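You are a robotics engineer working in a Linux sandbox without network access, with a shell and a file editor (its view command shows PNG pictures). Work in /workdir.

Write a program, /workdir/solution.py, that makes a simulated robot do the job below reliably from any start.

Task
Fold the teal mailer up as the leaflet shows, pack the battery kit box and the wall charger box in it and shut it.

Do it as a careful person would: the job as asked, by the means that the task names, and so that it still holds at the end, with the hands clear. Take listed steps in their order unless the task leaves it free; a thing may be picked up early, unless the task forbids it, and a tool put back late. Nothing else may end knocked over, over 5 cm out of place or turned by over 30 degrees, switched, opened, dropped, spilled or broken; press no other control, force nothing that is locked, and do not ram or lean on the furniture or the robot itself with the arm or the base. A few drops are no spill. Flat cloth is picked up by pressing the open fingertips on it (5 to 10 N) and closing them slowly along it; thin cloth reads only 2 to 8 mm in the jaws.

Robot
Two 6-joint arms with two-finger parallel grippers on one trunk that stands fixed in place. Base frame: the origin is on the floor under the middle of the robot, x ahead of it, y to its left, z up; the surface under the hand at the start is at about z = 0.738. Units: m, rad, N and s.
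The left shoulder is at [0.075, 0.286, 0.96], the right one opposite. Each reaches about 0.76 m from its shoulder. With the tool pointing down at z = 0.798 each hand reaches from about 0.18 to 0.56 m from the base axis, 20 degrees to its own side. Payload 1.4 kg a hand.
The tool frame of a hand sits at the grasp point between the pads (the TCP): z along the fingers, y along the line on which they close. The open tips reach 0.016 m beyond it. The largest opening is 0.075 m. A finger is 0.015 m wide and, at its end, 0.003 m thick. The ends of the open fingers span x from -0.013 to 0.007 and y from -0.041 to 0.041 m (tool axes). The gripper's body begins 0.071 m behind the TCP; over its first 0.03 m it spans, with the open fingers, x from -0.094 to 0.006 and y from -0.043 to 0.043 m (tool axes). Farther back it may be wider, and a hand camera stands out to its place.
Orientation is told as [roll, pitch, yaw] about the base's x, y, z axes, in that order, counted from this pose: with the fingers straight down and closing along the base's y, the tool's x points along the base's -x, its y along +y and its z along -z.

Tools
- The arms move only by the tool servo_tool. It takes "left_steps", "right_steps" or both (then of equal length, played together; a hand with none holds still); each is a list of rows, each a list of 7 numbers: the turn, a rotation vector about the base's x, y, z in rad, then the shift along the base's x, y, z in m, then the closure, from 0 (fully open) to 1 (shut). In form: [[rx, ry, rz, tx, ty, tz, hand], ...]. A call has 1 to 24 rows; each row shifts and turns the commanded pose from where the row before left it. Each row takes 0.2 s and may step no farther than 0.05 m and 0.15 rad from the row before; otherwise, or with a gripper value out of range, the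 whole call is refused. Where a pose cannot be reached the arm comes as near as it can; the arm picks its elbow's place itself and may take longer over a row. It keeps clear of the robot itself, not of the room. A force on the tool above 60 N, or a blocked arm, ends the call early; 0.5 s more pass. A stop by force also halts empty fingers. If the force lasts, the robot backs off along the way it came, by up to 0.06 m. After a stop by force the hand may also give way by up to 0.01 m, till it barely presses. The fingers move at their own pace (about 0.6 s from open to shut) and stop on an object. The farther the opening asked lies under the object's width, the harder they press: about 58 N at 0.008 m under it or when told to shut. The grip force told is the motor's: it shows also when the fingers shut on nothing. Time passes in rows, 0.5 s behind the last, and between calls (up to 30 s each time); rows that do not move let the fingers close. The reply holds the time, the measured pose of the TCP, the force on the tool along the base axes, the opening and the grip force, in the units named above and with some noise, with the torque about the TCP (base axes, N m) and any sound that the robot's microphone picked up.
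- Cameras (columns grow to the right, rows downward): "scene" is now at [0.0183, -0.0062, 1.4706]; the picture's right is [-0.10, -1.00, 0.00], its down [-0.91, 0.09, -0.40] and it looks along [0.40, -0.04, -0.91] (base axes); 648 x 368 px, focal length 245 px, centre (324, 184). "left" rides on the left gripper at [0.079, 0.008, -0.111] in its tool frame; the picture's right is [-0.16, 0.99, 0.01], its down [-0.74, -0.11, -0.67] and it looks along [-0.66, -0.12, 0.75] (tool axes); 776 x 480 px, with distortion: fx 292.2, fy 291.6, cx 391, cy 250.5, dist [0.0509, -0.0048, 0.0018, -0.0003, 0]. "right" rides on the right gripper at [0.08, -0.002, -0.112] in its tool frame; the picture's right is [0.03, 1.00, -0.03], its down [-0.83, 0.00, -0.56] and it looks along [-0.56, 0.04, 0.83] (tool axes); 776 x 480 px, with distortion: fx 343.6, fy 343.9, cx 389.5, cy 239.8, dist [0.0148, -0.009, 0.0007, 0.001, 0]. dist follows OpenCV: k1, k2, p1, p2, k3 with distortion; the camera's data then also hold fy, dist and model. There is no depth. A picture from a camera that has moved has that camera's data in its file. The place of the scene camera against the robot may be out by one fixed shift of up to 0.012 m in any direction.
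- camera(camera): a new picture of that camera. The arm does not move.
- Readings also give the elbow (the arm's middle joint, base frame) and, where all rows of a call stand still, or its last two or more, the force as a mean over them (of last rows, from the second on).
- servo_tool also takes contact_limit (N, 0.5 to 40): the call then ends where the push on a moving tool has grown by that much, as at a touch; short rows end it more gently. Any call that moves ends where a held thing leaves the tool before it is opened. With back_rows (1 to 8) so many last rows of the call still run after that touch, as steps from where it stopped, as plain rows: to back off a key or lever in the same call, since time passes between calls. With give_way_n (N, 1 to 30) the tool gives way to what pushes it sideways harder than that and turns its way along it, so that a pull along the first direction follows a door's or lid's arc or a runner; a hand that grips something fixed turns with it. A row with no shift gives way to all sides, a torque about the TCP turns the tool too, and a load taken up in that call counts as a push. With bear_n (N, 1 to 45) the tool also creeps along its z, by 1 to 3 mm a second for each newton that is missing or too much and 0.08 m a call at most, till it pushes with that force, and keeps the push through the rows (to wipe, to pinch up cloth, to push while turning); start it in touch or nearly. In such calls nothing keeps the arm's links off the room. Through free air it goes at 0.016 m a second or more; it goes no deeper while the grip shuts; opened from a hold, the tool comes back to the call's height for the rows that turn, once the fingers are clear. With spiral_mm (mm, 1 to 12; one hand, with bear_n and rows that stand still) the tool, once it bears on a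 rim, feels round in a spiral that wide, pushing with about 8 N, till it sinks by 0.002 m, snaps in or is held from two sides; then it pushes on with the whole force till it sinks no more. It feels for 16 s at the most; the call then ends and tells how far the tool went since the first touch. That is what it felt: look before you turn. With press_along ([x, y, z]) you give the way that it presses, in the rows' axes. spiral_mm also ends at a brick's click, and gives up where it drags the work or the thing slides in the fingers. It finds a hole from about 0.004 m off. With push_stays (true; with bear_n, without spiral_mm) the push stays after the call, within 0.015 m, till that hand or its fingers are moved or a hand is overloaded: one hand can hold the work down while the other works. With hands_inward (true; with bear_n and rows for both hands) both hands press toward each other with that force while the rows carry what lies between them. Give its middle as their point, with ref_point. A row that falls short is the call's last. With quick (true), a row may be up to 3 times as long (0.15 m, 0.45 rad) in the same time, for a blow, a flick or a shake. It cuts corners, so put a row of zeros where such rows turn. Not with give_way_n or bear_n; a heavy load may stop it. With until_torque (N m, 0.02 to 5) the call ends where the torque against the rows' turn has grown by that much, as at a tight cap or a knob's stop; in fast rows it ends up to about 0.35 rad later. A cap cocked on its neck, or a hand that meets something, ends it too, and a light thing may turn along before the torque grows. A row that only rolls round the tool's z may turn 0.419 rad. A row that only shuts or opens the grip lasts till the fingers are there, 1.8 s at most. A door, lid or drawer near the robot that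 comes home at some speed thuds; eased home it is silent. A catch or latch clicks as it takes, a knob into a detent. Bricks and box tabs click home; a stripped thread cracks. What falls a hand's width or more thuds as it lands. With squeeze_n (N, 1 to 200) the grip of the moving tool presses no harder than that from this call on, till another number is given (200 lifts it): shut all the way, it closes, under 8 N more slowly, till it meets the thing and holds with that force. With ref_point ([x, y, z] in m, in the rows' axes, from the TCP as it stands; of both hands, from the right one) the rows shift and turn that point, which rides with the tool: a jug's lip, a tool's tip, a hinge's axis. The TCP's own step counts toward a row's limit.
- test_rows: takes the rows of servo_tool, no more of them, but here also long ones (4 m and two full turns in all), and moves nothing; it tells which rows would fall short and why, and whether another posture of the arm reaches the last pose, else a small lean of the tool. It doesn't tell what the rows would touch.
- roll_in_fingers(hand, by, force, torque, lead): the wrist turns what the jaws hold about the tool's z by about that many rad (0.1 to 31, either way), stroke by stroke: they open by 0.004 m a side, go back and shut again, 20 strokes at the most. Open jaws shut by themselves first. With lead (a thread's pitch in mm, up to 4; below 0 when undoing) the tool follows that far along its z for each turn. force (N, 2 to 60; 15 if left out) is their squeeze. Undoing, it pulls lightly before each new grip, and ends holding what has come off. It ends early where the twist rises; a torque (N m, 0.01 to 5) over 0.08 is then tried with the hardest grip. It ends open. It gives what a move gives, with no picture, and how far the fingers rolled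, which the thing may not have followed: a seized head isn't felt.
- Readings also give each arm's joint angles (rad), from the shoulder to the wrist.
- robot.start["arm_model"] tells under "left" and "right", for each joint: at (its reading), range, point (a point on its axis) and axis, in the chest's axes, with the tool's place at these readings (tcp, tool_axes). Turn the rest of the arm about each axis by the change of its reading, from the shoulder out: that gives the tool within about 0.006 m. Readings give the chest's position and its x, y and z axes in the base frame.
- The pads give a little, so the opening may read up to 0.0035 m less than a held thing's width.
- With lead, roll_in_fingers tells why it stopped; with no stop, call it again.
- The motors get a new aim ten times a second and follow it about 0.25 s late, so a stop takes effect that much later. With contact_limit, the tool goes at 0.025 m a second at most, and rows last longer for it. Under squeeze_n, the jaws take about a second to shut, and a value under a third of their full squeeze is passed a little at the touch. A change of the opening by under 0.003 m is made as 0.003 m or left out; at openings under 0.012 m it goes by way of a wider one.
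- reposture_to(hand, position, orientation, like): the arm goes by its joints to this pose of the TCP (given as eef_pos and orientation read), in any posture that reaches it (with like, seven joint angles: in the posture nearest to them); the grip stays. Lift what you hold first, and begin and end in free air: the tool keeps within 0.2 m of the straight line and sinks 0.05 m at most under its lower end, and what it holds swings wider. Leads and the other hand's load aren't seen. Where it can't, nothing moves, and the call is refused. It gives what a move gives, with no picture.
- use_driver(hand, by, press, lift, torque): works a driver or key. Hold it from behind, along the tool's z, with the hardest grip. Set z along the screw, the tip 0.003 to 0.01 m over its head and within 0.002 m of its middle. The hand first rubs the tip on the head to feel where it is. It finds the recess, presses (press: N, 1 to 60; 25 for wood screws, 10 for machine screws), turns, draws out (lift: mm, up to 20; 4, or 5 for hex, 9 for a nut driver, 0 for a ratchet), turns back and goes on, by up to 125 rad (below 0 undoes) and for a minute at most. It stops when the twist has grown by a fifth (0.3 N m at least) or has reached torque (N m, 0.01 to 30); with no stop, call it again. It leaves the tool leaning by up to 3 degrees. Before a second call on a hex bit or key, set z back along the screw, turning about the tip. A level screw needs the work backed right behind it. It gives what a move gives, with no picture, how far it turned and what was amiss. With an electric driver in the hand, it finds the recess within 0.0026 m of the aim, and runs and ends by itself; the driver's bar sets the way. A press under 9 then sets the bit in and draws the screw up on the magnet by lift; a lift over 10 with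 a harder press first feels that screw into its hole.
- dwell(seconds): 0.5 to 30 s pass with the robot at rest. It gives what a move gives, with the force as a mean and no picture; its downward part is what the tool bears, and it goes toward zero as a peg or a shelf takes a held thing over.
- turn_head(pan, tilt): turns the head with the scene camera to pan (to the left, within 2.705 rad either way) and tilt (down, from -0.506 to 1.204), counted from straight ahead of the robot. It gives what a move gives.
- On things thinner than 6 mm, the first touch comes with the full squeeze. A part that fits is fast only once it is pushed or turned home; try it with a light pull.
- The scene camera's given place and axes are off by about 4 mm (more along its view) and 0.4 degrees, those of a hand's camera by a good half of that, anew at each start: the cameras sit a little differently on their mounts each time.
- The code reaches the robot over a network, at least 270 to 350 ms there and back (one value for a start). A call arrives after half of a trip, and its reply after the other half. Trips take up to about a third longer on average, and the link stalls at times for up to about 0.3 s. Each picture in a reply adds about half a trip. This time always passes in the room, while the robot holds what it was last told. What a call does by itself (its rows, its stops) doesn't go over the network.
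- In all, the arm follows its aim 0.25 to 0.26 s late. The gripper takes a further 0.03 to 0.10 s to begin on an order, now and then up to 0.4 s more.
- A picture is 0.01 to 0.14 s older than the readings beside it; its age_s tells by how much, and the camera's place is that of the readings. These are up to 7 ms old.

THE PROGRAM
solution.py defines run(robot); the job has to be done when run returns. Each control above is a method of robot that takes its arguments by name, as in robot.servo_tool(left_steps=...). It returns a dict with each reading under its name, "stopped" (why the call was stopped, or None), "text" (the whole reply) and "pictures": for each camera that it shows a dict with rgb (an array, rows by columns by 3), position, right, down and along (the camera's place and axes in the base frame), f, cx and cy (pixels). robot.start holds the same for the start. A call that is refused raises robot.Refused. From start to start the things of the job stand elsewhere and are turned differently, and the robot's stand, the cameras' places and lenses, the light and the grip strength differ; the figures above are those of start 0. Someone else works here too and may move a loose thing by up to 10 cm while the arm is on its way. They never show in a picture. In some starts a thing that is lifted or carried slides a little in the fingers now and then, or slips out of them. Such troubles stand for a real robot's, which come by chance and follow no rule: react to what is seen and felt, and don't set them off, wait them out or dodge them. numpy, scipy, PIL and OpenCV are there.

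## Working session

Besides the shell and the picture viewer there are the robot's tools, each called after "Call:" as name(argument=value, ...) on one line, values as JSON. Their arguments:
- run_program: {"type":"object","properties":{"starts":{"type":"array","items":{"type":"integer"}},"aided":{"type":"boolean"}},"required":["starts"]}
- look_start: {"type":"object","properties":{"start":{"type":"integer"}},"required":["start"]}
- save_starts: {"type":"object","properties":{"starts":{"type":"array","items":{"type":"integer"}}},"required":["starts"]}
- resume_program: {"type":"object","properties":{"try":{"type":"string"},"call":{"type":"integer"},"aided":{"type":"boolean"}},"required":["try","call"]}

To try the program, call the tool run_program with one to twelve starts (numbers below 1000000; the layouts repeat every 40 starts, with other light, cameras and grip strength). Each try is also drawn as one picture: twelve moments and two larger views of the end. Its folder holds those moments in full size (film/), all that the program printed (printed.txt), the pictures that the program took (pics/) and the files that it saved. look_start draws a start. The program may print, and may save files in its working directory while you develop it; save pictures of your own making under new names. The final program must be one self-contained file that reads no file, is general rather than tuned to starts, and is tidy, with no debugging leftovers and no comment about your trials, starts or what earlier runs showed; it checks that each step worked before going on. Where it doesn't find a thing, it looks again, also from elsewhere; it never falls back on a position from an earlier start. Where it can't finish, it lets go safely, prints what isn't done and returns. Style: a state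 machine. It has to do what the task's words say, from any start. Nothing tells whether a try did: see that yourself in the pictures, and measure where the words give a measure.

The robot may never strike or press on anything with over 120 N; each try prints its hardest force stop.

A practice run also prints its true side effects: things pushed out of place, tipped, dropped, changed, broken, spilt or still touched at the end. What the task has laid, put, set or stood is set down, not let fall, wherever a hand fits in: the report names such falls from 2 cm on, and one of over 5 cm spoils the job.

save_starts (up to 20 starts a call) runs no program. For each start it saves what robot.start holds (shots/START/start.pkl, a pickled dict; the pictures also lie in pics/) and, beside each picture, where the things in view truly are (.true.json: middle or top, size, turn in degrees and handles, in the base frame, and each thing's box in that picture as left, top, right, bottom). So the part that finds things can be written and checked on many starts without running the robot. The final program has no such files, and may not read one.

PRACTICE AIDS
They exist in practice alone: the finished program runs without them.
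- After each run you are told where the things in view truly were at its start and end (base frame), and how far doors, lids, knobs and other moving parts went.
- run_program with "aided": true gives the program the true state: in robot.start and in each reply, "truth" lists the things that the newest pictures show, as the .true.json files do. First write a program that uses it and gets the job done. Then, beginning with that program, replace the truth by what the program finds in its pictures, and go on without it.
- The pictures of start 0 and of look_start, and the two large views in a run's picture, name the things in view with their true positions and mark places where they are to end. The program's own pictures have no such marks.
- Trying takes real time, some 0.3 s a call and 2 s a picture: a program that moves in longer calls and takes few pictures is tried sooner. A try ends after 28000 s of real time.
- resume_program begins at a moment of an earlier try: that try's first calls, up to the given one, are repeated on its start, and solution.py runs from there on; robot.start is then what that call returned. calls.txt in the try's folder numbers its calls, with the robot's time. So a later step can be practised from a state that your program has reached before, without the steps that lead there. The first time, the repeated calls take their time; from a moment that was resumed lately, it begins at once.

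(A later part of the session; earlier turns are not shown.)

```bash
cd /workdir && ls && wc -l src/*.py exp/*.py && cat mk.sh && cat src/a_math.py src/b_arm.py
```

```text
__pycache__
dry.py
exp
lib.py
mk.sh
mont.py
old
pics
reach.py
runs
shots
solution.py
src
start0
summ.py
tmp
top.py
tune.py
   81 src/a_math.py
  243 src/b_arm.py
  138 src/c_vision.py
   91 src/d_blank.py
  150 src/e_rig.py
  174 src/g_plan.py
  165 src/h_folds.py
  124 src/m_job.py
   87 src/z_dev.py
   38 exp/e10.py
   24 exp/e11.py
   14 exp/e12.py
   15 exp/e13.py
    9 exp/e14.py
   24 exp/e15.py
   44 exp/e2.py
   12 exp/e3.py
   18 exp/e4.py
   17 exp/e5.py
   20 exp/e6.py
   36 exp/e7.py
   31 exp/e8.py
   25 exp/e9.py
 1580 total
cat src/[a-y]_*.py src/z_dev.py $1 > solution.py; python3 -m py_compile solution.py
import heapq
from dataclasses import dataclass, replace
from functools import lru_cache, partial

import cv2
import numpy as np
from scipy.spatial.distance import cdist
from scipy.spatial.transform import Rotation

HANDS = ("left", "right")
SIDE = {"left": 1, "right": -1}
OTHER = {"left": "right", "right": "left"}
MM = 1e-3
DEG = np.pi / 180
EX, EY, EZ = np.eye(3)


# ---------------------------------------------------------------- geometry

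def unit(v):
    v = np.asarray(v, float)
    return v / (np.linalg.norm(v, axis=-1, keepdims=True) + 1e-12)


def cross(a, b):
    a, b = np.asarray(a), np.asarray(b)
    return a[..., [1, 2, 0]] * b[..., [2, 0, 1]] - a[..., [2, 0, 1]] * b[..., [1, 2, 0]]


def rotv(v):
    v = np.asarray(v, float)
    angle = np.sqrt(v @ v)
    if angle < 1e-12:
        return np.eye(3)
    x, y, z = v / angle
    k = np.array([[0, -z, y], [z, 0, -x], [-y, x, 0]])
    return np.eye(3) + np.sin(angle) * k + (1 - np.cos(angle)) * (k @ k)


def logr(rot):
    axis = np.array([rot[2, 1] - rot[1, 2], rot[0, 2] - rot[2, 0], rot[1, 0] - rot[0, 1]]) / 2
    sine, cosine = np.sqrt(axis @ axis), (rot.trace() - 1) / 2
    if cosine < -0.9:
        return Rotation.from_matrix(rot).as_rotvec()
    return axis * (np.arctan2(sine, cosine) / sine if sine > 1e-9 else 1.0)


def turn_about(axis, a, b):
    """The angle about the axis that leads from direction a to direction b."""
    return np.arctan2(cross(a, b) @ axis, a @ b - (a @ axis) * (b @ axis))


def pose(p=(0, 0, 0), rot=None):
    t = np.eye(4)
    t[:3, 3] = p
    if rot is not None:
        t[:3, :3] = rot
    return t


def inv(t):
    return pose(-t[:3, :3].T @ t[:3, 3], t[:3, :3].T)


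def apply(t, points):
    return np.asarray(points, float) @ t[:3, :3].T + t[:3, 3]


def gap(a, b):
    """Shift and turn that lead from pose a to pose b."""
    return b[:3, 3] - a[:3, 3], logr(b[:3, :3] @ a[:3, :3].T)


def blend(a, b, u):
    shift, turn = gap(a, b)
    return pose(a[:3, 3] + u * shift, rotv(u * turn) @ a[:3, :3])


def wrap(angle, period=2 * np.pi):
    return (angle + period / 2) % period - period / 2


# ---------------------------------------------------------------- arms

JOINTS = [0, 1, 3, 4, 5, 6]
TOOL_DOWN = np.diag([-1.0, 1.0, -1.0])
TIP = pose([0, 0, 0.016])
WIDE = 75.0
STIFFNESS = np.array([80.0, 80, 80, 10, 10, 10])

# An arm's errors: joint zeros, base pose, sag under load, link lengths, play, camera mount.
ZERO, BASE, SAG, LENGTH, PLAY, MOUNT = (slice(0, 6), slice(6, 12), slice(12, 18), slice(18, 21),
                                        slice(21, 27), slice(27, 33))
ERROR_MEAN = np.r_[np.zeros(12), 0, 0.001, 0.0005, 0.007, 0.007, 0.005, np.zeros(3), np.full(6, -0.0015),
                   np.zeros(6)]
ERROR_SPREAD = np.r_[0.02, 0.02, 0.02, 0.05, 0.04, 0.04, np.full(3, 0.012), np.full(3, 0.015),
                     1e-6, 0.001, 0.002, 0.005, 0.005, 0.005, np.full(3, 0.005), np.full(6, 0.0012),
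                     0.002, 0.002, 0.003, np.full(3, 0.004)]


def finger_balls():
    """Balls (x, y, z, radius) that fill one shut finger, in the fingertip's frame."""
    balls = []
    for depth in (1, 4, 7, 11, 16, 22, 29, 37, 46, 56, 67, 78):
        thick = np.interp(depth, [0, 20, 50, 70], [2, 7.5, 21, 29])
        back = np.interp(depth, [0, 51, 62, 70], [-7, -50, -68, -92])
        radius = min(thick / 2, 6)
        for x in np.linspace(6 - radius, back + radius, 3 + depth // 12):
            balls += [(x, y, -depth, radius) for y in {radius, thick - radius}]
    return np.array(balls) * MM


FINGER = finger_balls()
PALM = np.array([(x, y, -97, 11) for x in np.linspace(-83, -5, 5) for y in np.linspace(-37, 37, 5)]
                + [(-44, 0, z, 30) for z in range(-125, -190, -15)] + [(-80, 0, -114, 17)]) * MM
DECK = np.array([[-0.2, -0.45, 0.795], [0.15, 0.45, 0.855]])


def fingers(opening):
    finger = FINGER + [0, opening / 2 * MM, 0, 0]
    return np.vstack([finger, finger * [1, -1, 1, 1]])


def carry(t, balls):
    return np.c_[apply(t, balls[:, :3]), balls[:, 3]]


def ball_gap(a, b):
    return (cdist(a[:, :3], b[:, :3]) - a[:, 3:] - b[:, 3]).min()


def deck_gap(balls):
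    outside = np.maximum(DECK[0] - balls[:, :3], balls[:, :3] - DECK[1])
    return (np.linalg.norm(np.maximum(outside, 0), axis=1) + np.minimum(outside.max(1), 0) - balls[:, 3]).min()


def read_pose(reply, hand):
    turn = Rotation.from_euler("xyz", reply[hand + "_orientation"]).as_matrix()
    return pose(reply[hand + "_eef_pos"], turn @ TOOL_DOWN)


class Arm:
    """Kinematics of one arm, what is known of its errors, and how its soft joints trail their aim."""

    def __init__(self, start, hand):
        model = start["arm_model"][hand]
        self.hand = hand
        chest = np.round(start["chest position"], 3)
        self.q0 = np.array(model["at"])[JOINTS]
        self.points = np.array(model["point"])[JOINTS] + chest
        self.axes = unit(np.array(model["axis"])[JOINTS])
        self.low, self.high = np.array(model["range"])[JOINTS].T
        self.tcp0 = pose(model["tcp"] + chest, Rotation.from_matrix(np.array(model["tool_axes"]).T).as_matrix())
        self.mount = inv(read_pose(start, hand)) @ picture_pose(start["pictures"][hand])
        self.errors = ERROR_MEAN.copy()
        self.sightings = []
        self.q = self.q0.copy()
        self.goal_q = self.q0.copy()
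        self.aim_q = self.q0.copy()
        self.aim = self.tcp0.copy()
        self.way = np.zeros(6)
        self.trim = np.zeros(6)
        self.push = np.zeros(3)
        self.opening = WIDE
        # The lag of each joint is linear in (1, load, way, way * |load|).
        self.lag = np.zeros((6, 4))
        self.lag[:, 2] = [0.006, 0.008, 0.008, 0.018, 0.014, 0.012]
        self.lag[1:3, 3] = 0.0013
        spread = [[0.004, 1e-6, 0.004, 1e-6]] + [[0.004, 0.001, 0.004, 0.0007]] * 2 + [[0.005, 0.01, 0.007, 0.01]] * 3
        self.lag_cov = np.array([np.diag(s) ** 2 for s in spread])
        self.take(start)
        aside = pose([0.27, SIDE[hand] * 0.5, 0.96], attitude(SIDE[hand] * 20, 10))
        self.rest = self.solve(aside, self.guess(aside))[0]

    def take(self, reply):
        rough = np.array(reply[self.hand + "_joint angles"])[JOINTS]
        tcp, jac = self.jacobian(rough)
        shift, turn = gap(tcp, read_pose(reply, self.hand))
        weight = np.r_[np.full(3, 1 / 0.0001), np.full(3, 1 / 0.0005)]
        rows = np.vstack([jac * weight[:, None], np.eye(6) / 0.001])
        self.q = rough + np.linalg.lstsq(rows, np.r_[np.r_[shift, turn] * weight, np.zeros(6)], rcond=None)[0]
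        self.force = np.array(reply.get(self.hand + "_mean force", reply[self.hand + "_force"]))
        self.width = reply[self.hand + "_width"]

    def chain(self, q):
        rot, shift = np.eye(3), np.zeros(3)
        points, axes = np.zeros((6, 3)), np.zeros((6, 3))
        for j in range(6):
            points[j], axes[j] = rot @ self.points[j] + shift, rot @ self.axes[j]
            rot = rot @ rotv(self.axes[j] * (q[j] - self.q0[j]))
            shift = points[j] - rot @ self.points[j]
        return pose(shift, rot) @ self.tcp0, points, axes

    def jacobian(self, q):
        tcp, points, axes = self.chain(q)
        return tcp, np.vstack([cross(axes, tcp[:3, 3] - points).T, axes.T])

    def load(self, q, push=(0, 0, 0)):
        """The torque at each joint of the arm's own weight and of a push with the fingertips."""
        tcp, p, axes = self.chain(q)
        mass = np.array([0, 1.5, 1.0, 0.45, 0.4, 0.75])
        centre = np.array([p[0], (p[1] + p[2]) / 2, (p[2] + p[3]) / 2, p[4], p[5], apply(tcp, [-0.035, 0, -0.09])])
        moment = np.cumsum((mass[:, None] * centre)[::-1], 0)[::-1] - np.cumsum(mass[::-1])[::-1, None] * p
        weight = 9.81 * (moment[:, 0] * axes[:, 1] - moment[:, 1] * axes[:, 0])
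        return weight - cross(axes, (tcp @ TIP)[:3, 3] - p) @ push

    def true_tcp(self, q, way, errors=None, load=None):
        e = self.errors if errors is None else errors
        load = self.load(q, self.push) if load is None else load
        tcp, p, _ = self.chain(q + e[ZERO] + e[SAG] * load + e[PLAY] * way)
        tcp[:3, 3] += e[LENGTH] @ (p[[2, 3, 5]] - p[[1, 2, 3]]) - self.points[0]
        return pose(self.points[0] + e[BASE][:3], rotv(e[BASE][3:])) @ tcp

    def true_camera(self, q, way, errors=None, load=None):
        e = self.errors if errors is None else errors
        return self.true_tcp(q, way, e, load) @ self.mount @ pose(e[MOUNT][:3], rotv(e[MOUNT][3:]))

    @property
    def tip(self):
        return self.true_tcp(self.q, self.way) @ TIP

    @property
    def goal(self):
        return self.true_tcp(self.goal_q, self.way) @ TIP

    def hand_balls(self, opening):
        """Balls that fill the gripper and its camera, in the fingertips' frame."""
        case = self.mount[:3, 3] - TIP[:3, 3] - 0.011 * self.mount[:3, 2]
        stalk = np.linspace([*case, 0.006], [-0.02, 0, case[2], 0.006], 9)
        return np.vstack([fingers(opening), PALM, stalk, [(*case, 0.017)]])

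    def balls(self, q, opening, push=None):
        """Balls that fill the arm from the elbow on; with a push, where the robot takes its aim for that to lie."""
        tcp, p, axes = self.chain(q + (self.errors[ZERO] if push is None else self.lead(q, push)))
        wrist = unit(p[4] - p[5] + 0.0353 * tcp[:3, 2])
        links = [(*(p[4] + u * wrist), 0.032) for u in (0.012, 0.036)]
        links += [(*(p[3] + u * axes[3]), 0.034) for u in (-0.012, 0.012)] + [(*(p[3] + p[4]) / 2, 0.03)]
        links = np.vstack([links, np.linspace([*p[2], 0.06], [*p[3], 0.03], 9)[:-1]])
        true = self.true_tcp(q, self.way) if push is None else tcp
        return np.vstack([carry(true @ TIP, self.hand_balls(opening)), carry(true @ inv(tcp), links)])

    def solve(self, target, q, forward=None, margin=0.05):
        """Joint angles near q that bring the fingertips to the target, and by how much they miss it."""
        forward = forward or (lambda q: self.true_tcp(q, self.way) @ TIP)
        last = np.inf
        for k in range(25):
            shift, turn = gap(forward(q), target)
            miss = np.r_[shift, 0.2 * turn]
            if miss @ miss < 1e-9 or (k > 5 and abs(miss @ miss - last) < 0.02 * last):
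                break
            last = miss @ miss
            jac = self.jacobian(q)[1] * np.r_[1, 1, 1, 0.2, 0.2, 0.2][:, None]
            step = jac.T @ np.linalg.solve(jac @ jac.T + 2e-5 * np.eye(6), miss)
            q = np.clip(q + step * min(1, 0.4 / np.abs(step).max()), self.low + margin, self.high - margin)
        return q, np.sqrt(miss @ miss)

    def guess(self, target):
        """Joint angles for a pose of the fingertips, the arm's errors left aside."""
        q, p, axes = self.q0.copy(), self.points, self.axes
        centre = p[5] + axes[5] * ((p[4] - p[5]) @ axes[5])
        upper, fore, short = np.linalg.norm([p[2] - p[1], p[3] - p[2], centre - p[3]], axis=1)
        wrist = apply(target @ inv(self.tcp0 @ TIP), centre)
        q[0] += turn_about(axes[0], centre - p[0], wrist - p[0])
        _, p, axes = self.chain(q)
        reach = wrist - short * unit(target[:3, 2] - (target[:3, 2] @ axes[1]) * axes[1]) - p[1]
        bend = np.arccos(np.clip((reach @ reach - upper ** 2 - fore ** 2) / (2 * upper * fore), -0.99, 0.99))
        q[2] += bend - turn_about(axes[2], p[2] - p[1], p[3] - p[2])
        q[1] += turn_about(axes[1], self.chain(q)[1][3] - p[1], reach)
        q[3] += turn_about(axes[1], self.chain(q)[2][4], cross(axes[1], target[:3, 2]))
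        for j, column in ((4, 2), (5, 0)):
            tcp, _, axes = self.chain(q)
            q[j] += turn_about(axes[j], tcp[:3, column], target[:3, column])
        middle = (self.low + self.high) / 2
        return np.clip(middle + wrap(q - self.errors[ZERO] - middle), self.low + 0.05, self.high - 0.05)

    def solve_read(self, target, q):
        return self.solve(target, q, lambda q: self.chain(q)[0], -0.05)[0]

    def lag_terms(self, q):
        load = self.load(q)
        return np.c_[np.ones(6), load, self.way, self.way * np.abs(load)]

    def lead(self, q, push):
        tcp, points, axes = self.chain(q)
        return cross(axes, (tcp @ TIP)[:3, 3] - points) @ push / STIFFNESS

    def row_to(self, q):
        """The servo row whose aim leads the joints by their lag, so that they come to rest at q."""
        self.way = np.clip(self.way + (q - self.goal_q) / 0.003, -1, 1)
        self.goal_q = q
        lead = (self.lag_terms(q) * self.lag).sum(1) + self.trim + self.lead(q, self.push)
        self.aim_q = np.clip(q + lead, self.low + 0.01, self.high - 0.01)
        aim = self.chain(self.aim_q)[0]
        shift, turn = gap(self.aim, aim)
        self.aim = aim
        return [*map(float, turn), *map(float, shift), float(np.clip(1 - self.opening / WIDE, 0, 1))]

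    def learn_lag(self):
        terms = self.lag_terms(self.q)
        for j in np.flatnonzero(np.abs(self.way) > 0.99):
            gain = self.lag_cov[j] @ terms[j]
            gain /= terms[j] @ gain + 0.004 ** 2
            self.lag[j] += gain * np.clip(self.aim_q[j] - self.q[j] - terms[j] @ self.lag[j], -0.03, 0.03)
            self.lag_cov[j] -= np.outer(gain, terms[j] @ self.lag_cov[j])
            self.lag_cov[j, 0, 0] += 0.0005 ** 2

    def calibrate(self):
        """Fit the arm's errors to the camera poses that its pictures gave."""
        def misfit(errors):
            out = []
            for q, way, load, seen, whiten in self.sightings:
                d = inv(seen) @ self.true_camera(q, way, errors, load)
                out.append(whiten @ np.r_[d[:3, 3], logr(d[:3, :3])])
            return np.array(out)

        for k in range(5):
            now = misfit(self.errors)
            trust = np.repeat(1 / np.sqrt(1 + (now ** 2).mean(1) / (4 if k > 1 else 1e4)), 6)
            slopes = [(misfit(self.errors + 1e-3 * step) - now).ravel() / 1e-3 for step in np.diag(ERROR_SPREAD)]
            rows = np.vstack([np.array(slopes).T * trust[:, None], np.eye(len(ERROR_MEAN))])
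            wanted = np.r_[-now.ravel() * trust, (ERROR_MEAN - self.errors) / ERROR_SPREAD]
            self.errors = self.errors + ERROR_SPREAD * np.linalg.lstsq(rows, wanted, rcond=None)[0]
        return np.sqrt((misfit(self.errors) ** 2).mean(1))
```

```bash
cd /workdir && cat src/d_blank.py src/e_rig.py
```

```text
# ---------------------------------------------------------------- the mailer

def mailer_panels():
    """Name: parent, a point of the crease, the way out from it and the outline, all on the flat blank in mm."""
    def strip(x0, x1, y):
        return [(x0, -y), (x1, -y), (x1, y), (x0, y)]

    flap = [(265.4, 90.5), (306, 90.5), (314, 89), (321, 84.5), (326, 78), (327.5, 70)]
    panels = {"base": (None, (0, 0), (1, 0), strip(-66.4, 66.4, 108.4)),
              "front": ("base", (-66.4, 0), (-1, 0), strip(-135.5, -66.4, 104.9)),
              "back": ("base", (66.4, 0), (1, 0), strip(66.4, 135.6, 104.9)),
              "lid": ("back", (135.6, 0), (1, 0), strip(135.6, 265.4, 97.2)),
              "flap": ("lid", (265.4, 0), (1, 0), flap + [(x, -y) for x, y in flap[::-1]])}
    ear = [(69, 104.9), (133.3, 104.9), (131, 141), (117.7, 165.7), (73, 165.7), (69, 162)]
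    wing = [(138, 97.2), (140, 107), (145, 117), (152, 127), (163, 137), (176, 146.5), (192, 155), (238, 155),
            (257, 97.2)]
    for side, s in SIDE.items():
        for name, parent, x, y, outline in (
                ("front ear", "front", -66.4, 104.9, [(-x, y) for x, y in ear]),
                ("back ear", "back", 66.4, 104.9, ear),
                ("wing", "lid", 135.6, 97.2, wing),
                ("outer", "base", 0, 108.4, [(-67.5, 108.4), (67.5, 108.4), (67.5, 177.3), (-67.5, 177.3)]),
                ("top", side + " outer", 0, 177.3, [(-63.5, 177.3), (63.5, 177.3), (63.2, 184.3), (-63.2, 184.3)]),
                ("inner", side + " top", 0, 184.3, [(-63.2, 184.3), (63.2, 184.3), (60.5, 249), (-60.5, 249)])):
            panels[f"{side} {name}"] = (parent, (x, s * y), (0, s), [(u, s * v) for u, v in outline])
    return panels


class Panel:
    def __init__(self, parent, crease, out, outline):
        self.parent = parent
        self.crease = np.r_[crease, 0] * MM
        self.out = np.r_[out, 0.0]
        self.axis = cross(self.out, EZ)
        corners = np.c_[outline, np.zeros(len(outline))] * MM
        if cross(corners, np.roll(corners, -1, 0))[:, 2].sum() < 0:
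            corners = corners[::-1]
        self.corners = corners
        self.normals = cross(unit(np.roll(corners, -1, 0) - corners), EZ)
        self.sides = np.resize(np.c_[self.normals[:, :2], -(self.normals * corners).sum(1)], (12, 3))


PANELS = {name: Panel(*data) for name, data in mailer_panels().items()}
NAMES = list(PANELS)
SIDES = np.array([panel.sides for panel in PANELS.values()])


class Mailer:
    """The pose of the mailer's base and the angle of each crease in degrees."""

    def __init__(self, place, angles=None):
        self.place = place
        self.angles = dict.fromkeys(NAMES[1:], 0.0) | (angles or {})
        self.frames = {"base": place}
        for name, angle in self.angles.items():
            panel = PANELS[name]
            turn = rotv(angle * DEG * panel.axis)
            self.frames[name] = self.frames[panel.parent] @ pose(panel.crease - turn @ panel.crease, turn)
        self.stack = np.array(list(self.frames.values()))
        self.heading = np.arctan2(-place[0, 1], place[1, 1])
        self.level = rotv(self.heading * EZ)

    def bent(self, angles, fixed="base"):
        """The mailer with these creases at new angles, while one panel stays where it is."""
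        new = Mailer(self.place, self.angles | angles)
        if fixed == "base":
            return new
        return Mailer(self.frames[fixed] @ inv(new.frames[fixed]) @ self.place, new.angles)

    def lying(self):
        """The mailer with its base turned down onto the table about the back wall's crease."""
        return Mailer(pose(self.point("base", 66.4, 0), self.level) @ pose([-66.4 * MM, 0, 0]), self.angles)

    def point(self, name, x, y, z=0.0):
        """Where the point of a panel is now that lies at x, y, z (mm) on the flat blank."""
        return apply(self.frames[name], np.array([x, y, z]) * MM)

    def vector(self, name, x, y, z):
        return self.frames[name][:3, :3] @ [x, y, z]

    def locate(self, points):
        """For each panel and point: how far it lies beyond the outline, and how high over the middle of the card."""
        local = (points - self.stack[:, None, :3, 3]) @ self.stack[:, :3, :3]
        beyond = (SIDES[..., :2] @ local[..., :2].transpose(0, 2, 1) + SIDES[..., 2:]).max(1)
        return np.maximum(beyond, 0), local[..., 2]

    def gaps(self, balls):
        beyond, height = self.locate(balls[:, :3])
        return np.hypot(beyond, np.maximum(np.abs(height) - HALF_CARD, 0)) - balls[:, 3]

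# ---------------------------------------------------------------- the robot as a whole

class Trouble(Exception):
    """A step did not work out."""


def attitude(heading, tilt=0.0, roll=0.0):
    """A hand's turn, in degrees: its body lies towards the heading from its tips; tilt swings the tips that way."""
    return rotv(heading * DEG * EZ) @ rotv(roll * DEG * EX) @ rotv(-tilt * DEG * EY) @ TOOL_DOWN


@dataclass
class Stop:
    """A pose of the fingertips on a path, the opening (mm) and push (N) there, and what the mailer does then."""
    pose: np.ndarray
    opening: float = 0.0
    force: tuple = (0.0, 0.0, 0.0)
    mailer: Mailer = None
    touch: tuple = ()
    speed: float = 0.08
    pause: int = 0
    exact: bool = False
    tell: bool = False
    held: bool = True

    def shifted(self, by, **changes):
        return replace(self, pose=pose(by) @ self.pose, **changes)

    def rows_from(self, last):
        shift, turn = gap(last.pose, self.pose)
        return 1 + int(max(np.linalg.norm(shift) / (0.2 * self.speed), np.linalg.norm(turn) / min(0.1, 1.5 * self.speed),
                           np.linalg.norm(np.subtract(self.force, last.force)) / 4))


class Rig:
    """Moves the fingertips to true poses and takes pictures."""

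    def __init__(self, robot):
        self.robot = robot
        self.arms = {hand: Arm(robot.start, hand) for hand in HANDS}
        self.scene_fix = np.eye(4)
        self.heard = ""

    def call(self, name, **arguments):
        reply = getattr(self.robot, name)(**arguments)
        for arm in self.arms.values():
            arm.take(reply)
        return reply

    def look(self, name):
        view = View(name, self.robot.camera(camera=name)["pictures"][name])
        if name == "scene":
            view.pose = view.pose @ self.scene_fix
        else:
            arm = self.arms[name]
            arm.q = arm.solve_read(view.pose @ inv(arm.mount), arm.q)
            view.pose = arm.true_camera(arm.q, arm.way)
        return view

    def play(self, rows, **options):
        sizes = np.max([[max(np.linalg.norm(row[:3]) / 0.145, np.linalg.norm(row[3:6]) / 0.048) for row in steps]
                        for steps in rows.values()], 0)
        pieces = sizes.astype(int) + 1
        rows = {hand: [[v / int(n) for v in row[:6]] + row[6:] for row, n in zip(steps, pieces) for _ in range(n)]
                for hand, steps in rows.items()}
        count = pieces.sum()
        parts = int(np.ceil(count / 24))
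        for part in np.array_split(np.arange(count), parts):
            steps = {hand + "_steps": rows[hand][part[0]:part[-1] + 1] for hand in rows}
            reply = self.call("servo_tool", **steps, **options)
            if reply["stopped"] or "out of reach" in reply["text"]:
                print([l for l in reply["text"].split("\n") if "reach" in l], reply["stopped"])
                raise Trouble("a move was cut short")
        return reply

    def move(self, paths, **options):
        """Lead the fingertips along straight lines through stops; the hands pass their k-th stops together."""
        arms = {hand: self.arms[hand] for hand in paths}
        last = {hand: Stop(arm.goal, arm.opening, arm.push) for hand, arm in arms.items()}
        rows = {hand: [] for hand in paths}
        for stops in zip(*paths.values()):
            stops = dict(zip(paths, stops))
            count = max(stops[hand].rows_from(last[hand]) for hand in paths)
            for hand, arm in arms.items():
                a, b = last[hand], stops[hand]
                for u in np.arange(1, count + 1) / count:
                    arm.push = (1 - u) * np.asarray(a.force) + u * np.asarray(b.force)
                    arm.opening = (1 - u) * a.opening + u * b.opening
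                    q, miss = arm.solve(blend(a.pose, b.pose, u), arm.goal_q)
                    if miss > 0.004:
                        print("miss", hand, miss, q)
                    rows[hand].append(arm.row_to(q))
                rows[hand] += [arm.row_to(arm.goal_q)] * max(stop.pause for stop in stops.values())
            last = stops
        return self.play(rows, **options)

    def settle(self, hands, within=0.0012, tries=3):
        """Trim the aims until the fingertips rest where they should."""
        for _ in range(tries):
            rows = {}
            for hand in hands:
                arm = self.arms[hand]
                if np.linalg.norm(gap(arm.tip, arm.goal)[0]) > within:
                    goal = arm.goal_q
                    short = goal - arm.q
                    arm.trim += 0.8 * short * (short * arm.way > 0)
                    arm.trim += 0.5 * short * (short * arm.way <= 0)
                    arm.goal_q = goal - short * (np.abs(short) > 0.002)
                    rows[hand] = [arm.row_to(goal)]
            if not rows:
                return
            self.play(rows)

    def press_on(self, hand, within=0.001, tries=4):
        """Push harder until the fingertips have got as far as they should against what resists them."""
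        arm = self.arms[hand]
        way = unit(arm.push)
        for _ in range(tries):
            short = gap(arm.tip, arm.goal)[0] @ way
            if short < within:
                return
            stiffness = 1 / (arm.jacobian(arm.goal_q)[1][:3] @ arm.lead(arm.goal_q, way) @ way)
            self.move({hand: [Stop(arm.goal, arm.opening, arm.push + min(3.0, 0.3 + stiffness * short) * way)]})

    def open_to(self, hand, opening, **options):
        if opening != self.arms[hand].opening:
            self.arms[hand].opening = opening
            self.play({hand: [[0.0] * 6 + [float(1 - opening / WIDE)]]}, **options)

    def swing(self, routes):
        """Go by the joints through these lists of joint angles, all hands in the same time."""
        ways, lengths = {}, {}
        for hand, route in routes.items():
            arm = self.arms[hand]
            knots = [arm.goal_q, *route]
            ways[hand] = np.vstack([knots[0]] + [np.linspace(a, b, 9)[1:] for a, b in zip(knots, knots[1:])])
            poses = [arm.chain(q)[0] for q in ways[hand]]
            lengths[hand] = np.cumsum([0] + [max(np.linalg.norm(shift) / 0.04, np.linalg.norm(turn) / 0.13, 1e-6)
                                             for shift, turn in map(gap, poses, poses[1:])])
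        sizes = np.r_[0.3, np.ones(int(max(length[-1] for length in lengths.values()))), 0.5, 0.2, 0.06]
        rows = {}
        for hand, length in lengths.items():
            arm, rows[hand] = self.arms[hand], []
            for u in np.cumsum(sizes) / sizes.sum() * length[-1]:
                arm.trim *= 0.7
                rows[hand].append(arm.row_to(np.array([np.interp(u, length, joint) for joint in ways[hand].T])))
        self.play(rows)
        for hand in routes:
            self.arms[hand].learn_lag()
```

```bash
cd /workdir && cat src/g_plan.py src/h_folds.py
```

```text
# ---------------------------------------------------------------- keeping clear

FROM_TIP = np.hypot(*fingers(0)[:, [0, 2]].T)
COARSE = np.r_[0:len(FROM_TIP):3, -54:0]


class Picks:
    """Hands out a motion's free figures: each its usual value, moved within its range by the next deviation."""

    def __init__(self, deviations=()):
        self.deviations = deviations
        self.values = []

    def __call__(self, usual, spread):
        k = len(self.values)
        self.values.append(usual + spread * np.tanh(self.deviations[k] if k < len(self.deviations) else 0))
        return self.values[-1]


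@dataclass
class Path:
    hand: str
    stops: list
    joints: list
    bodies: list
    lacks: np.ndarray
    values: list


class Planner:
    """Fits motions to the arms' reach and to the room that there is, and finds the ways between them."""

    def __init__(self, arms):
        self.arms = arms
        self.table = 0.74
        self.obstacles = np.array([[0, 0, 0, 0.0]])
        self.random = np.random.default_rng(0)

    def bodies(self, hand, q=None, opening=None, push=(0, 0, 0)):
        """An arm where it truly is, and where the robot's own check for collisions has it."""
        arm = self.arms[hand]
        if q is None:
            q, opening, push = arm.goal_q, arm.opening, arm.push
        return arm.balls(q, opening), arm.balls(q, opening, push)

    @staticmethod
    def lack_between(one, other):
        return 0.014 - min(ball_gap(a[COARSE], b[COARSE]) for a, b in zip(one, other))

    def lacks(self, bodies, mailer, touch=()):
        """How much room is lacking towards the mailer, the table, the robot's deck and the other things."""
        balls = bodies[0]
        depth = np.r_[FROM_TIP, np.full(len(balls) - len(FROM_TIP), 0.1)]
        free = 0.004 + 0.08 * np.minimum(depth, 0.1)
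        near = np.minimum(free, 0.3 * (depth - 0.04))
        wanted = np.array([near if name in touch else free for name in NAMES + ["table"]])
        lack = wanted - np.vstack([mailer.gaps(balls), balls[:, 2] - balls[:, 3] - self.table])
        return np.array([lack[:-1].max(), lack[-1].max(), max(0.012 - deck_gap(balls), 0.024 - deck_gap(bodies[1])),
                         -ball_gap(balls + np.outer(free, [0, 0, 0, 1]), self.obstacles)])

    def trace(self, hand, motion, deviations=(), old=None, only=None):
        """The path for these deviations; with an old path, only some of its stops are worked out anew."""
        arm, picks = self.arms[hand], Picks(deviations)
        stops = motion(picks, hand)
        found = list(zip(old.joints, old.bodies, old.lacks)) if old else [None] * len(stops)
        for k in only if old else range(len(stops)):
            stop = stops[k]
            q, miss = arm.solve(stop.pose, old.joints[k] if old else arm.guess(stop.pose))
            bodies = self.bodies(hand, q, stop.opening, stop.force)
            tight = 0.16 - min((q - arm.low).min(), (arm.high - q).min(), q[2] - 0.3)
            found[k] = q, bodies, np.r_[min(miss, 0.1) + 0.05 * tight, self.lacks(bodies, stop.mailer, stop.touch)]
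        joints, bodies, lacks = zip(*found)
        return Path(hand, stops, joints, bodies, np.array(lacks), picks.values)

    def lacks_of(self, paths, only=None):
        """All lacks of the paths, the last being those of the still hand at each stop of the moving one."""
        work, holder = paths[0], paths[-1]
        still = holder.bodies[-1] if paths[1:] else self.bodies(OTHER[work.hand])
        between = np.full(len(work.stops), -1.0)
        for k in range(len(work.stops)) if only is None else only:
            stop = work.stops[k]
            between[k] = self.lack_between(work.bodies[k], still) + 0.002 * np.hypot(*stop.force[:2])
            if paths[1:] and stop.held:
                between[k] = max(between[k], self.lacks(still, stop.mailer, holder.stops[-1].touch)[0])
        return np.concatenate([path.lacks.ravel() for path in paths] + [between])

    def fit(self, motions, scatter=0.0, rounds=8):
        """Paths for a motion of one hand or of each; the first moves while the second stays at its end.

        Gives the paths and the largest lack of room or reach in m."""
        def traced(x):
            paths = [self.trace(*motion, x[owner == k]) for k, motion in enumerate(motions.items())]
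            return paths, self.lacks_of(paths)

        def misfit(x, lacks):
            return np.r_[np.maximum(lacks, 0) / 0.0015, x]

        counts = []
        for hand, motion in motions.items():
            motion(picks := Picks(), hand)
            counts.append(len(picks.values))
        owner = np.repeat(range(len(counts)), counts)
        x = self.random.normal(0, scatter, len(owner))
        paths, lacks = traced(x)
        for _ in range(rounds):
            if lacks.max() < 0.001:
                break
            now, slopes = misfit(x, lacks), []
            pairs = np.flatnonzero(lacks[-len(paths[0].stops):] > -0.001)
            for k, step in zip(owner, 0.05 * np.eye(len(x))):
                path, near = paths[k], list(paths)
                only = {*np.flatnonzero(path.lacks.max(1) > -0.001), *([len(path.stops) - 1] if k else pairs)}
                near[k] = self.trace(path.hand, motions[path.hand], (x + step)[owner == k], path, only)
                slopes.append((misfit(x + step, self.lacks_of(near, pairs)) - now) / 0.05)
            slopes = np.array(slopes)
            for damping in (0.3, 3, 20, 150):
                step = np.clip(np.linalg.solve(slopes @ slopes.T + damping * np.eye(len(x)), -slopes @ now), -0.7, 0.7)
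                tried = traced(x + step)
                if np.linalg.norm(misfit(x + step, tried[1])) < 0.99 * np.linalg.norm(now):
                    x, (paths, lacks) = x + step, tried
                    break
            else:
                break
        paths[0].between, paths[0].cost = lacks[-len(paths[0].stops):], np.linalg.norm(misfit(x, lacks))
        return paths, lacks.max()

    def route(self, hand, goal, opening, mailer, load=None):
        """Joint angles to pass through on the way to the goal, or None."""
        arm, other = self.arms[hand], self.bodies(OTHER[hand])

        def lack(q):
            balls, aimed = self.bodies(hand, q, opening)
            if load is not None:
                balls = np.vstack([balls, carry(arm.true_tcp(q, arm.way) @ TIP, load)])
            return max(self.lacks((balls, aimed), mailer).max(), self.lack_between((balls, aimed), other))

        def span(a, b):
            return np.linalg.norm((a - b) * [0.45, 0.45, 0.4, 0.25, 0.2, 0.1])

        def clear(a, b):
            steps = np.linspace(a, b, 2 + int(span(a, b) / 0.012))[1:]
            for q in [*steps[::-4], *steps]:
                allowed = max(-0.012, *(slack - 0.15 * span(q, end) for end, slack in ends))
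                if lack(q) > allowed:
                    return False
            return True

        nodes = [arm.goal_q, goal]
        ends = [(q, max(lack(q), 0) + 0.003) for q in nodes]
        if self.lack_between(self.bodies(hand, goal, opening), other) > 0.01:
            return None
        for q in nodes[:2]:
            tips = arm.true_tcp(q, arm.way) @ TIP
            for up, back, out in ((0.05, 0, 0), (0, 0.05, 0), (0.1, 0.02, 0), (0.02, 0.1, 0), (0.06, 0.03, 0.1),
                                  (0.17, 0.03, 0), (0.12, 0.03, 0.2)):
                nodes.append(arm.solve(pose([0, SIDE[hand] * out, up]) @ tips @ pose([0, 0, -back]), q, margin=0.15)[0])
        nodes.append(arm.rest)
        nodes += [np.clip(nodes[k % len(nodes)] + self.random.normal(0, 0.25, 6), arm.low + 0.15, arm.high - 0.15)
                  for k in range(34)]
        queue, reached = [(0, 0, [0])], set()
        while queue:
            _, length, way = heapq.heappop(queue)
            if way[-1] in reached or (way[1:] and not clear(nodes[way[-2]], nodes[way[-1]])):
                continue
            if way[-1] == 1:
                return [nodes[k] for k in way[1:]]
            reached.add(way[-1])
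            for k in set(range(len(nodes))) - reached:
                further = length + span(nodes[way[-1]], nodes[k]) + 0.01
                heapq.heappush(queue, (further + 1.3 * span(nodes[k], goal), further, way + [k]))
        print("plan: no route", hand, [(q.round(2).tolist(), round(s, 4)) for q, s in ends], len(reached))
        return None


# ---------------------------------------------------------------- motions of one hand
# Each is told for the right hand, in the mailer's axes, in mm, degrees and N, and is mirrored for the left.

SPRING_BACK = (10, 55, 95, 138, 180), (0, 20, 46, 75, 105)


def kept(angle):
    """The angle that a fresh crease springs back to."""
    return np.interp(angle, *SPRING_BACK)


def bend_for(angle):
    return np.interp(angle, *SPRING_BACK[::-1])


def tips_at(m, hand, point, heading, tilt, roll, offset=0.0):
    mirror = -SIDE[hand]
    return pose(point, m.level @ attitude(mirror * heading, tilt, mirror * roll)) @ pose([0, mirror * offset * MM, 0])


def against(m, panel, face, tips, opening=0.0, also=()):
    """The pose shifted along a panel's normal until the fingers just touch its inner (1) or outer (-1) face."""
    balls = carry(tips, fingers(opening))
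    beyond, height = (a[[NAMES.index(name) for name in (panel, *also)]] for a in m.locate(balls[:, :3]))
    depth = (balls[:, 3] + HALF_CARD - face * height - 3 * beyond).max()
    return pose(m.vector(panel, 0, 0, face * depth)) @ tips


def hold_down(m, panel, spot, turn, pick, hand, opening=0.0, force=18.0):
    """Press a lying panel onto the table. The spot and the turn are pairs of usual value and range."""
    x, y, heading, tilt, roll = (pick(*figure) for figure in (*spot, *turn))
    tips = tips_at(m, hand, m.point(panel, x, SIDE[hand] * y), heading, tilt, roll)
    down = Stop(against(m, panel, 1, tips, opening), opening, mailer=m, touch=(panel, "table"), speed=0.05)
    return [down.shifted(0.035 * EZ), down, replace(down, force=-force * EZ)]


def lift_edge(bend, panel, edge, hinge, turn, offset, goal, pick, hand):
    """Press one pad against the edge of a lying panel and lift it by friction, so that its crease keeps an angle."""
    m = bend(0)
    heading, tilt, roll = turn[0], pick(turn[1], 20), turn[2]
    along = pick(0, 25) * PANELS[panel].axis[:2]
    axle = m.point("base", *(hinge + along), -1)
    out = unit(m.point(panel, *(edge + along), -1) - axle)
    radius = np.linalg.norm(np.subtract(edge, hinge))

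    def stop(angle, beyond, opening=30.0, inward=0.0, upward=0.0, stays=None):
        ray, lift = (np.cos(a * DEG) * out + np.sin(a * DEG) * EZ for a in (angle, angle + 90))
        tips = tips_at(m, hand, axle + (radius + beyond) * MM * ray, heading, tilt, roll, offset * 15)
        return Stop(tips, opening, upward * lift - inward * ray, bend(stays or angle), (panel, "table"), 0.05)

    rest = kept(goal - 3)
    return [stop(0, -2, 46).shifted(0.025 * EZ), stop(0, -2, 46).shifted(0.006 * EZ, exact=True), stop(0, -2, 46), stop(0, -2, 46, 0, -1), stop(0, -2, 36, 0, -1),
            stop(0, -3, 36, 9, -5), replace(stop(0, -3, 30, 9, -5), pause=2),
            *(stop(angle, -3, 30, 10, 2) for angle in np.linspace(900 / radius, goal, 4)),
            stop((goal + rest) / 2, -2, 30, 5), stop(rest, -1, 30, 2), stop(rest, 20)]


def tip_base(m, pick, hand):
    """Lift the front edge, so that the base turns about the back wall's crease and stays off the table."""
    y = SIDE[hand] * 45
    return lift_edge(lambda a: m.bent({"back": a}, "back"), "front", (-135.5, y), (66.4, y), (90, 10, -10), -1, 32,
                     pick, hand)


def raise_front(m, pick, hand):
    """With one finger under the front edge, tip the base well up; once it is pressed flat, bring the wall up."""
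    y, tilt, roll = SIDE[hand] * pick(45, 30), pick(22, 20), pick(-38, 6)
    flat = m.lying().bent({"back": max(m.angles["back"], 17)})

    def stop(now, x, force=0.0, lean=0.0, **changes):
        point = now.point("front", x, y, -1.5)
        point[2] = max(point[2] - 0.012 * (not lean), flat.place[2, 3] + 0.003)
        tips = tips_at(m, hand, point, 90, tilt, roll + lean, -WIDE / 2)
        return replace(Stop(tips, WIDE, now.vector("front", 0, 0, force), now, ("front", "table"), 0.06), **changes)

    def tipped(angle, x, force=0.0, **changes):
        return stop(m.bent({"back": angle}, "back"), x, force, held=False, **changes)

    def raised(angle, x, force=0.0, **changes):
        return stop(flat.bent({"front": angle}), x, force, np.interp(angle, [30, 80], [1, 18]), **changes)

    start, sprung = m.angles["back"], flat.bent({"front": 50})
    return [tipped(start, -152).shifted(0.03 * EZ), tipped(start, -147, exact=True), tipped(start, -130),
            tipped(max(start, 12), -122, 2), tipped(30, -118, 3), tipped(54, -116, 3, tell=True), tipped(35, -116),
            tipped(16, -114),
            raised(35, -120, 5), raised(60, -120, 5), raised(90, -118, 4, tell=True),
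            raised(60, -120), raised(38, -124, mailer=sprung), raised(36, -154, mailer=sprung)]


def push_over(m, crease, panel, knots, goal, moment, hand, leave, flex={}):
    """Lead a panel round a crease to the goal with shut fingers, and let it spring back.

    Each knot gives an angle, the spot on the panel and the hand's turn there. The hand comes and goes by the
    shift leave, in the panel's axes. Other creases flex meanwhile by the angles given."""
    start = m.angles[crease]
    rest = max(start, kept(goal))
    angles, *columns = np.array(knots, float).T

    def stop(angle, load=0.0):
        now = m.bent({crease: angle} | {name: m.angles[name] + by(angle) * load for name, by in flex.items()})
        x, y, *turn = (np.interp(angle, angles, column) for column in columns)
        y *= SIDE[hand]
        tips = against(now, panel, -1, tips_at(m, hand, now.point(panel, x, y), *turn),
                       also=[name for name in flex if PANELS[name].parent == panel])
        lever = (np.r_[x, y, 0] * MM - PANELS[crease].crease) @ PANELS[crease].out
        return Stop(tips, 0, now.vector(panel, 0, 0, load * moment / lever), now, (panel, *flex))

    def off(at):
        near = at.shifted(at.mailer.vector(panel, 0, 0, -0.008))
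        return [near, near.shifted(at.mailer.vector(panel, leave[0], SIDE[hand] * leave[1], 0) * MM, touch=())]

    there = [stop(angle, np.interp(angle, [start, bend_for(start) + 1, bend_for(start) + 12], [0, 0.4, 1]))
             for angle in (*np.linspace(start, goal - 8, 6), goal)]
    there[-1].exact = there[-1].tell = True
    back = [stop(angle) for angle in np.linspace(goal, rest - 8, 4)[1:]]
    away = off(back[-1])
    away[-1].mailer = m.bent({crease: rest})
    return off(there[0])[::-1] + there + back + away


def crease_front(m, goal, pick, hand):
    y, heading, tilt = pick(-10, 50), pick(90, 30), pick(20, 20)
    knots = (45, -120, y, heading, tilt, pick(-25, 20)), (150, -114, y, heading, tilt, pick(-12, 20))
    return push_over(m, "front", "front", knots, goal, 0.38, hand, (-35, 0))


def raise_back(m, pick, hand):
    knots = ((20, pick(203, 20), pick(134, 5), pick(3, 30), pick(17, 25), pick(61, 12)),
             (80, pick(180, 10), pick(108, 15), pick(18, 30), pick(5, 25), pick(63, 20)))
    return push_over(m, "back", hand + " wing", knots, 100, 0.35, hand, (0, 60),
                     {"lid": lambda a: 6, hand + " wing": lambda a: 6})


def crease_back(m, goal, pick, hand):
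    knots = ((44, pick(190, 20), pick(122, 10), pick(10, 30), pick(12, 25), pick(65, 12)),
             (95, pick(152, 6), pick(88, 6), pick(22, 30), pick(0, 25), pick(60, 20)),
             (150, pick(148, 6), pick(86, 6), pick(15, 40), pick(0, 25), pick(35, 25)))
    return push_over(m, "back", "lid", knots, goal, 0.38, hand, (0, 80),
                     {"lid": lambda a: 3, hand + " wing": lambda a: 0, hand + " back ear": lambda a: 0})


def twist_front_ear(m, goal, pick, hand):
    """Take the ear from above and turn it in; the hand keeps the limp wall in place."""
    ear, tilt, first = hand + " front ear", pick(0, 15), max(m.angles[hand + " front ear"], pick(15, 15))

    def stop(angle, opening, wall=84.0, facing=None, **changes):
        now = m.bent({ear: angle, "front": wall})
        turn = rotv((wall - 90) * DEG * EY) @ attitude(SIDE[hand] * (90 - (facing or angle)), tilt)
        tips = pose(now.point(ear, -111, SIDE[hand] * 146), m.level @ turn)
        return Stop(tips, opening, mailer=now, touch=(ear, "front"), **changes)

    around, sprung = stop(m.angles[ear], 40, m.angles["front"], first), stop(92, 36)
    return [around.shifted(0.035 * EZ, exact=True), around, replace(around, opening=0, pause=2),
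            *(stop(angle, 0) for angle in np.linspace(first, goal, 7)[:-1]), stop(goal, 0, tell=True, pause=4),
            stop(125, 0), stop(92, 0), sprung, sprung.shifted(0.035 * EZ, mailer=m.bent({ear: kept(goal)}))]


def crease_back_ear(m, goal, pick, hand):
    knots = ((0, pick(85, 3), 151, pick(3, 50), pick(5, 30), pick(50, 25)),
             (75, pick(84, 3), 150, pick(10, 60), pick(35, 25), pick(28, 35)),
             (150, pick(84, 3), 149, pick(48, 60), pick(35, 25), pick(-15, 35)))
    return push_over(m, hand + " back ear", hand + " back ear", knots, goal, 0.11, hand, (pick(20, 30), 28),
                     {"back": lambda a: np.interp(a, [30, 150], [6, -14])})
```

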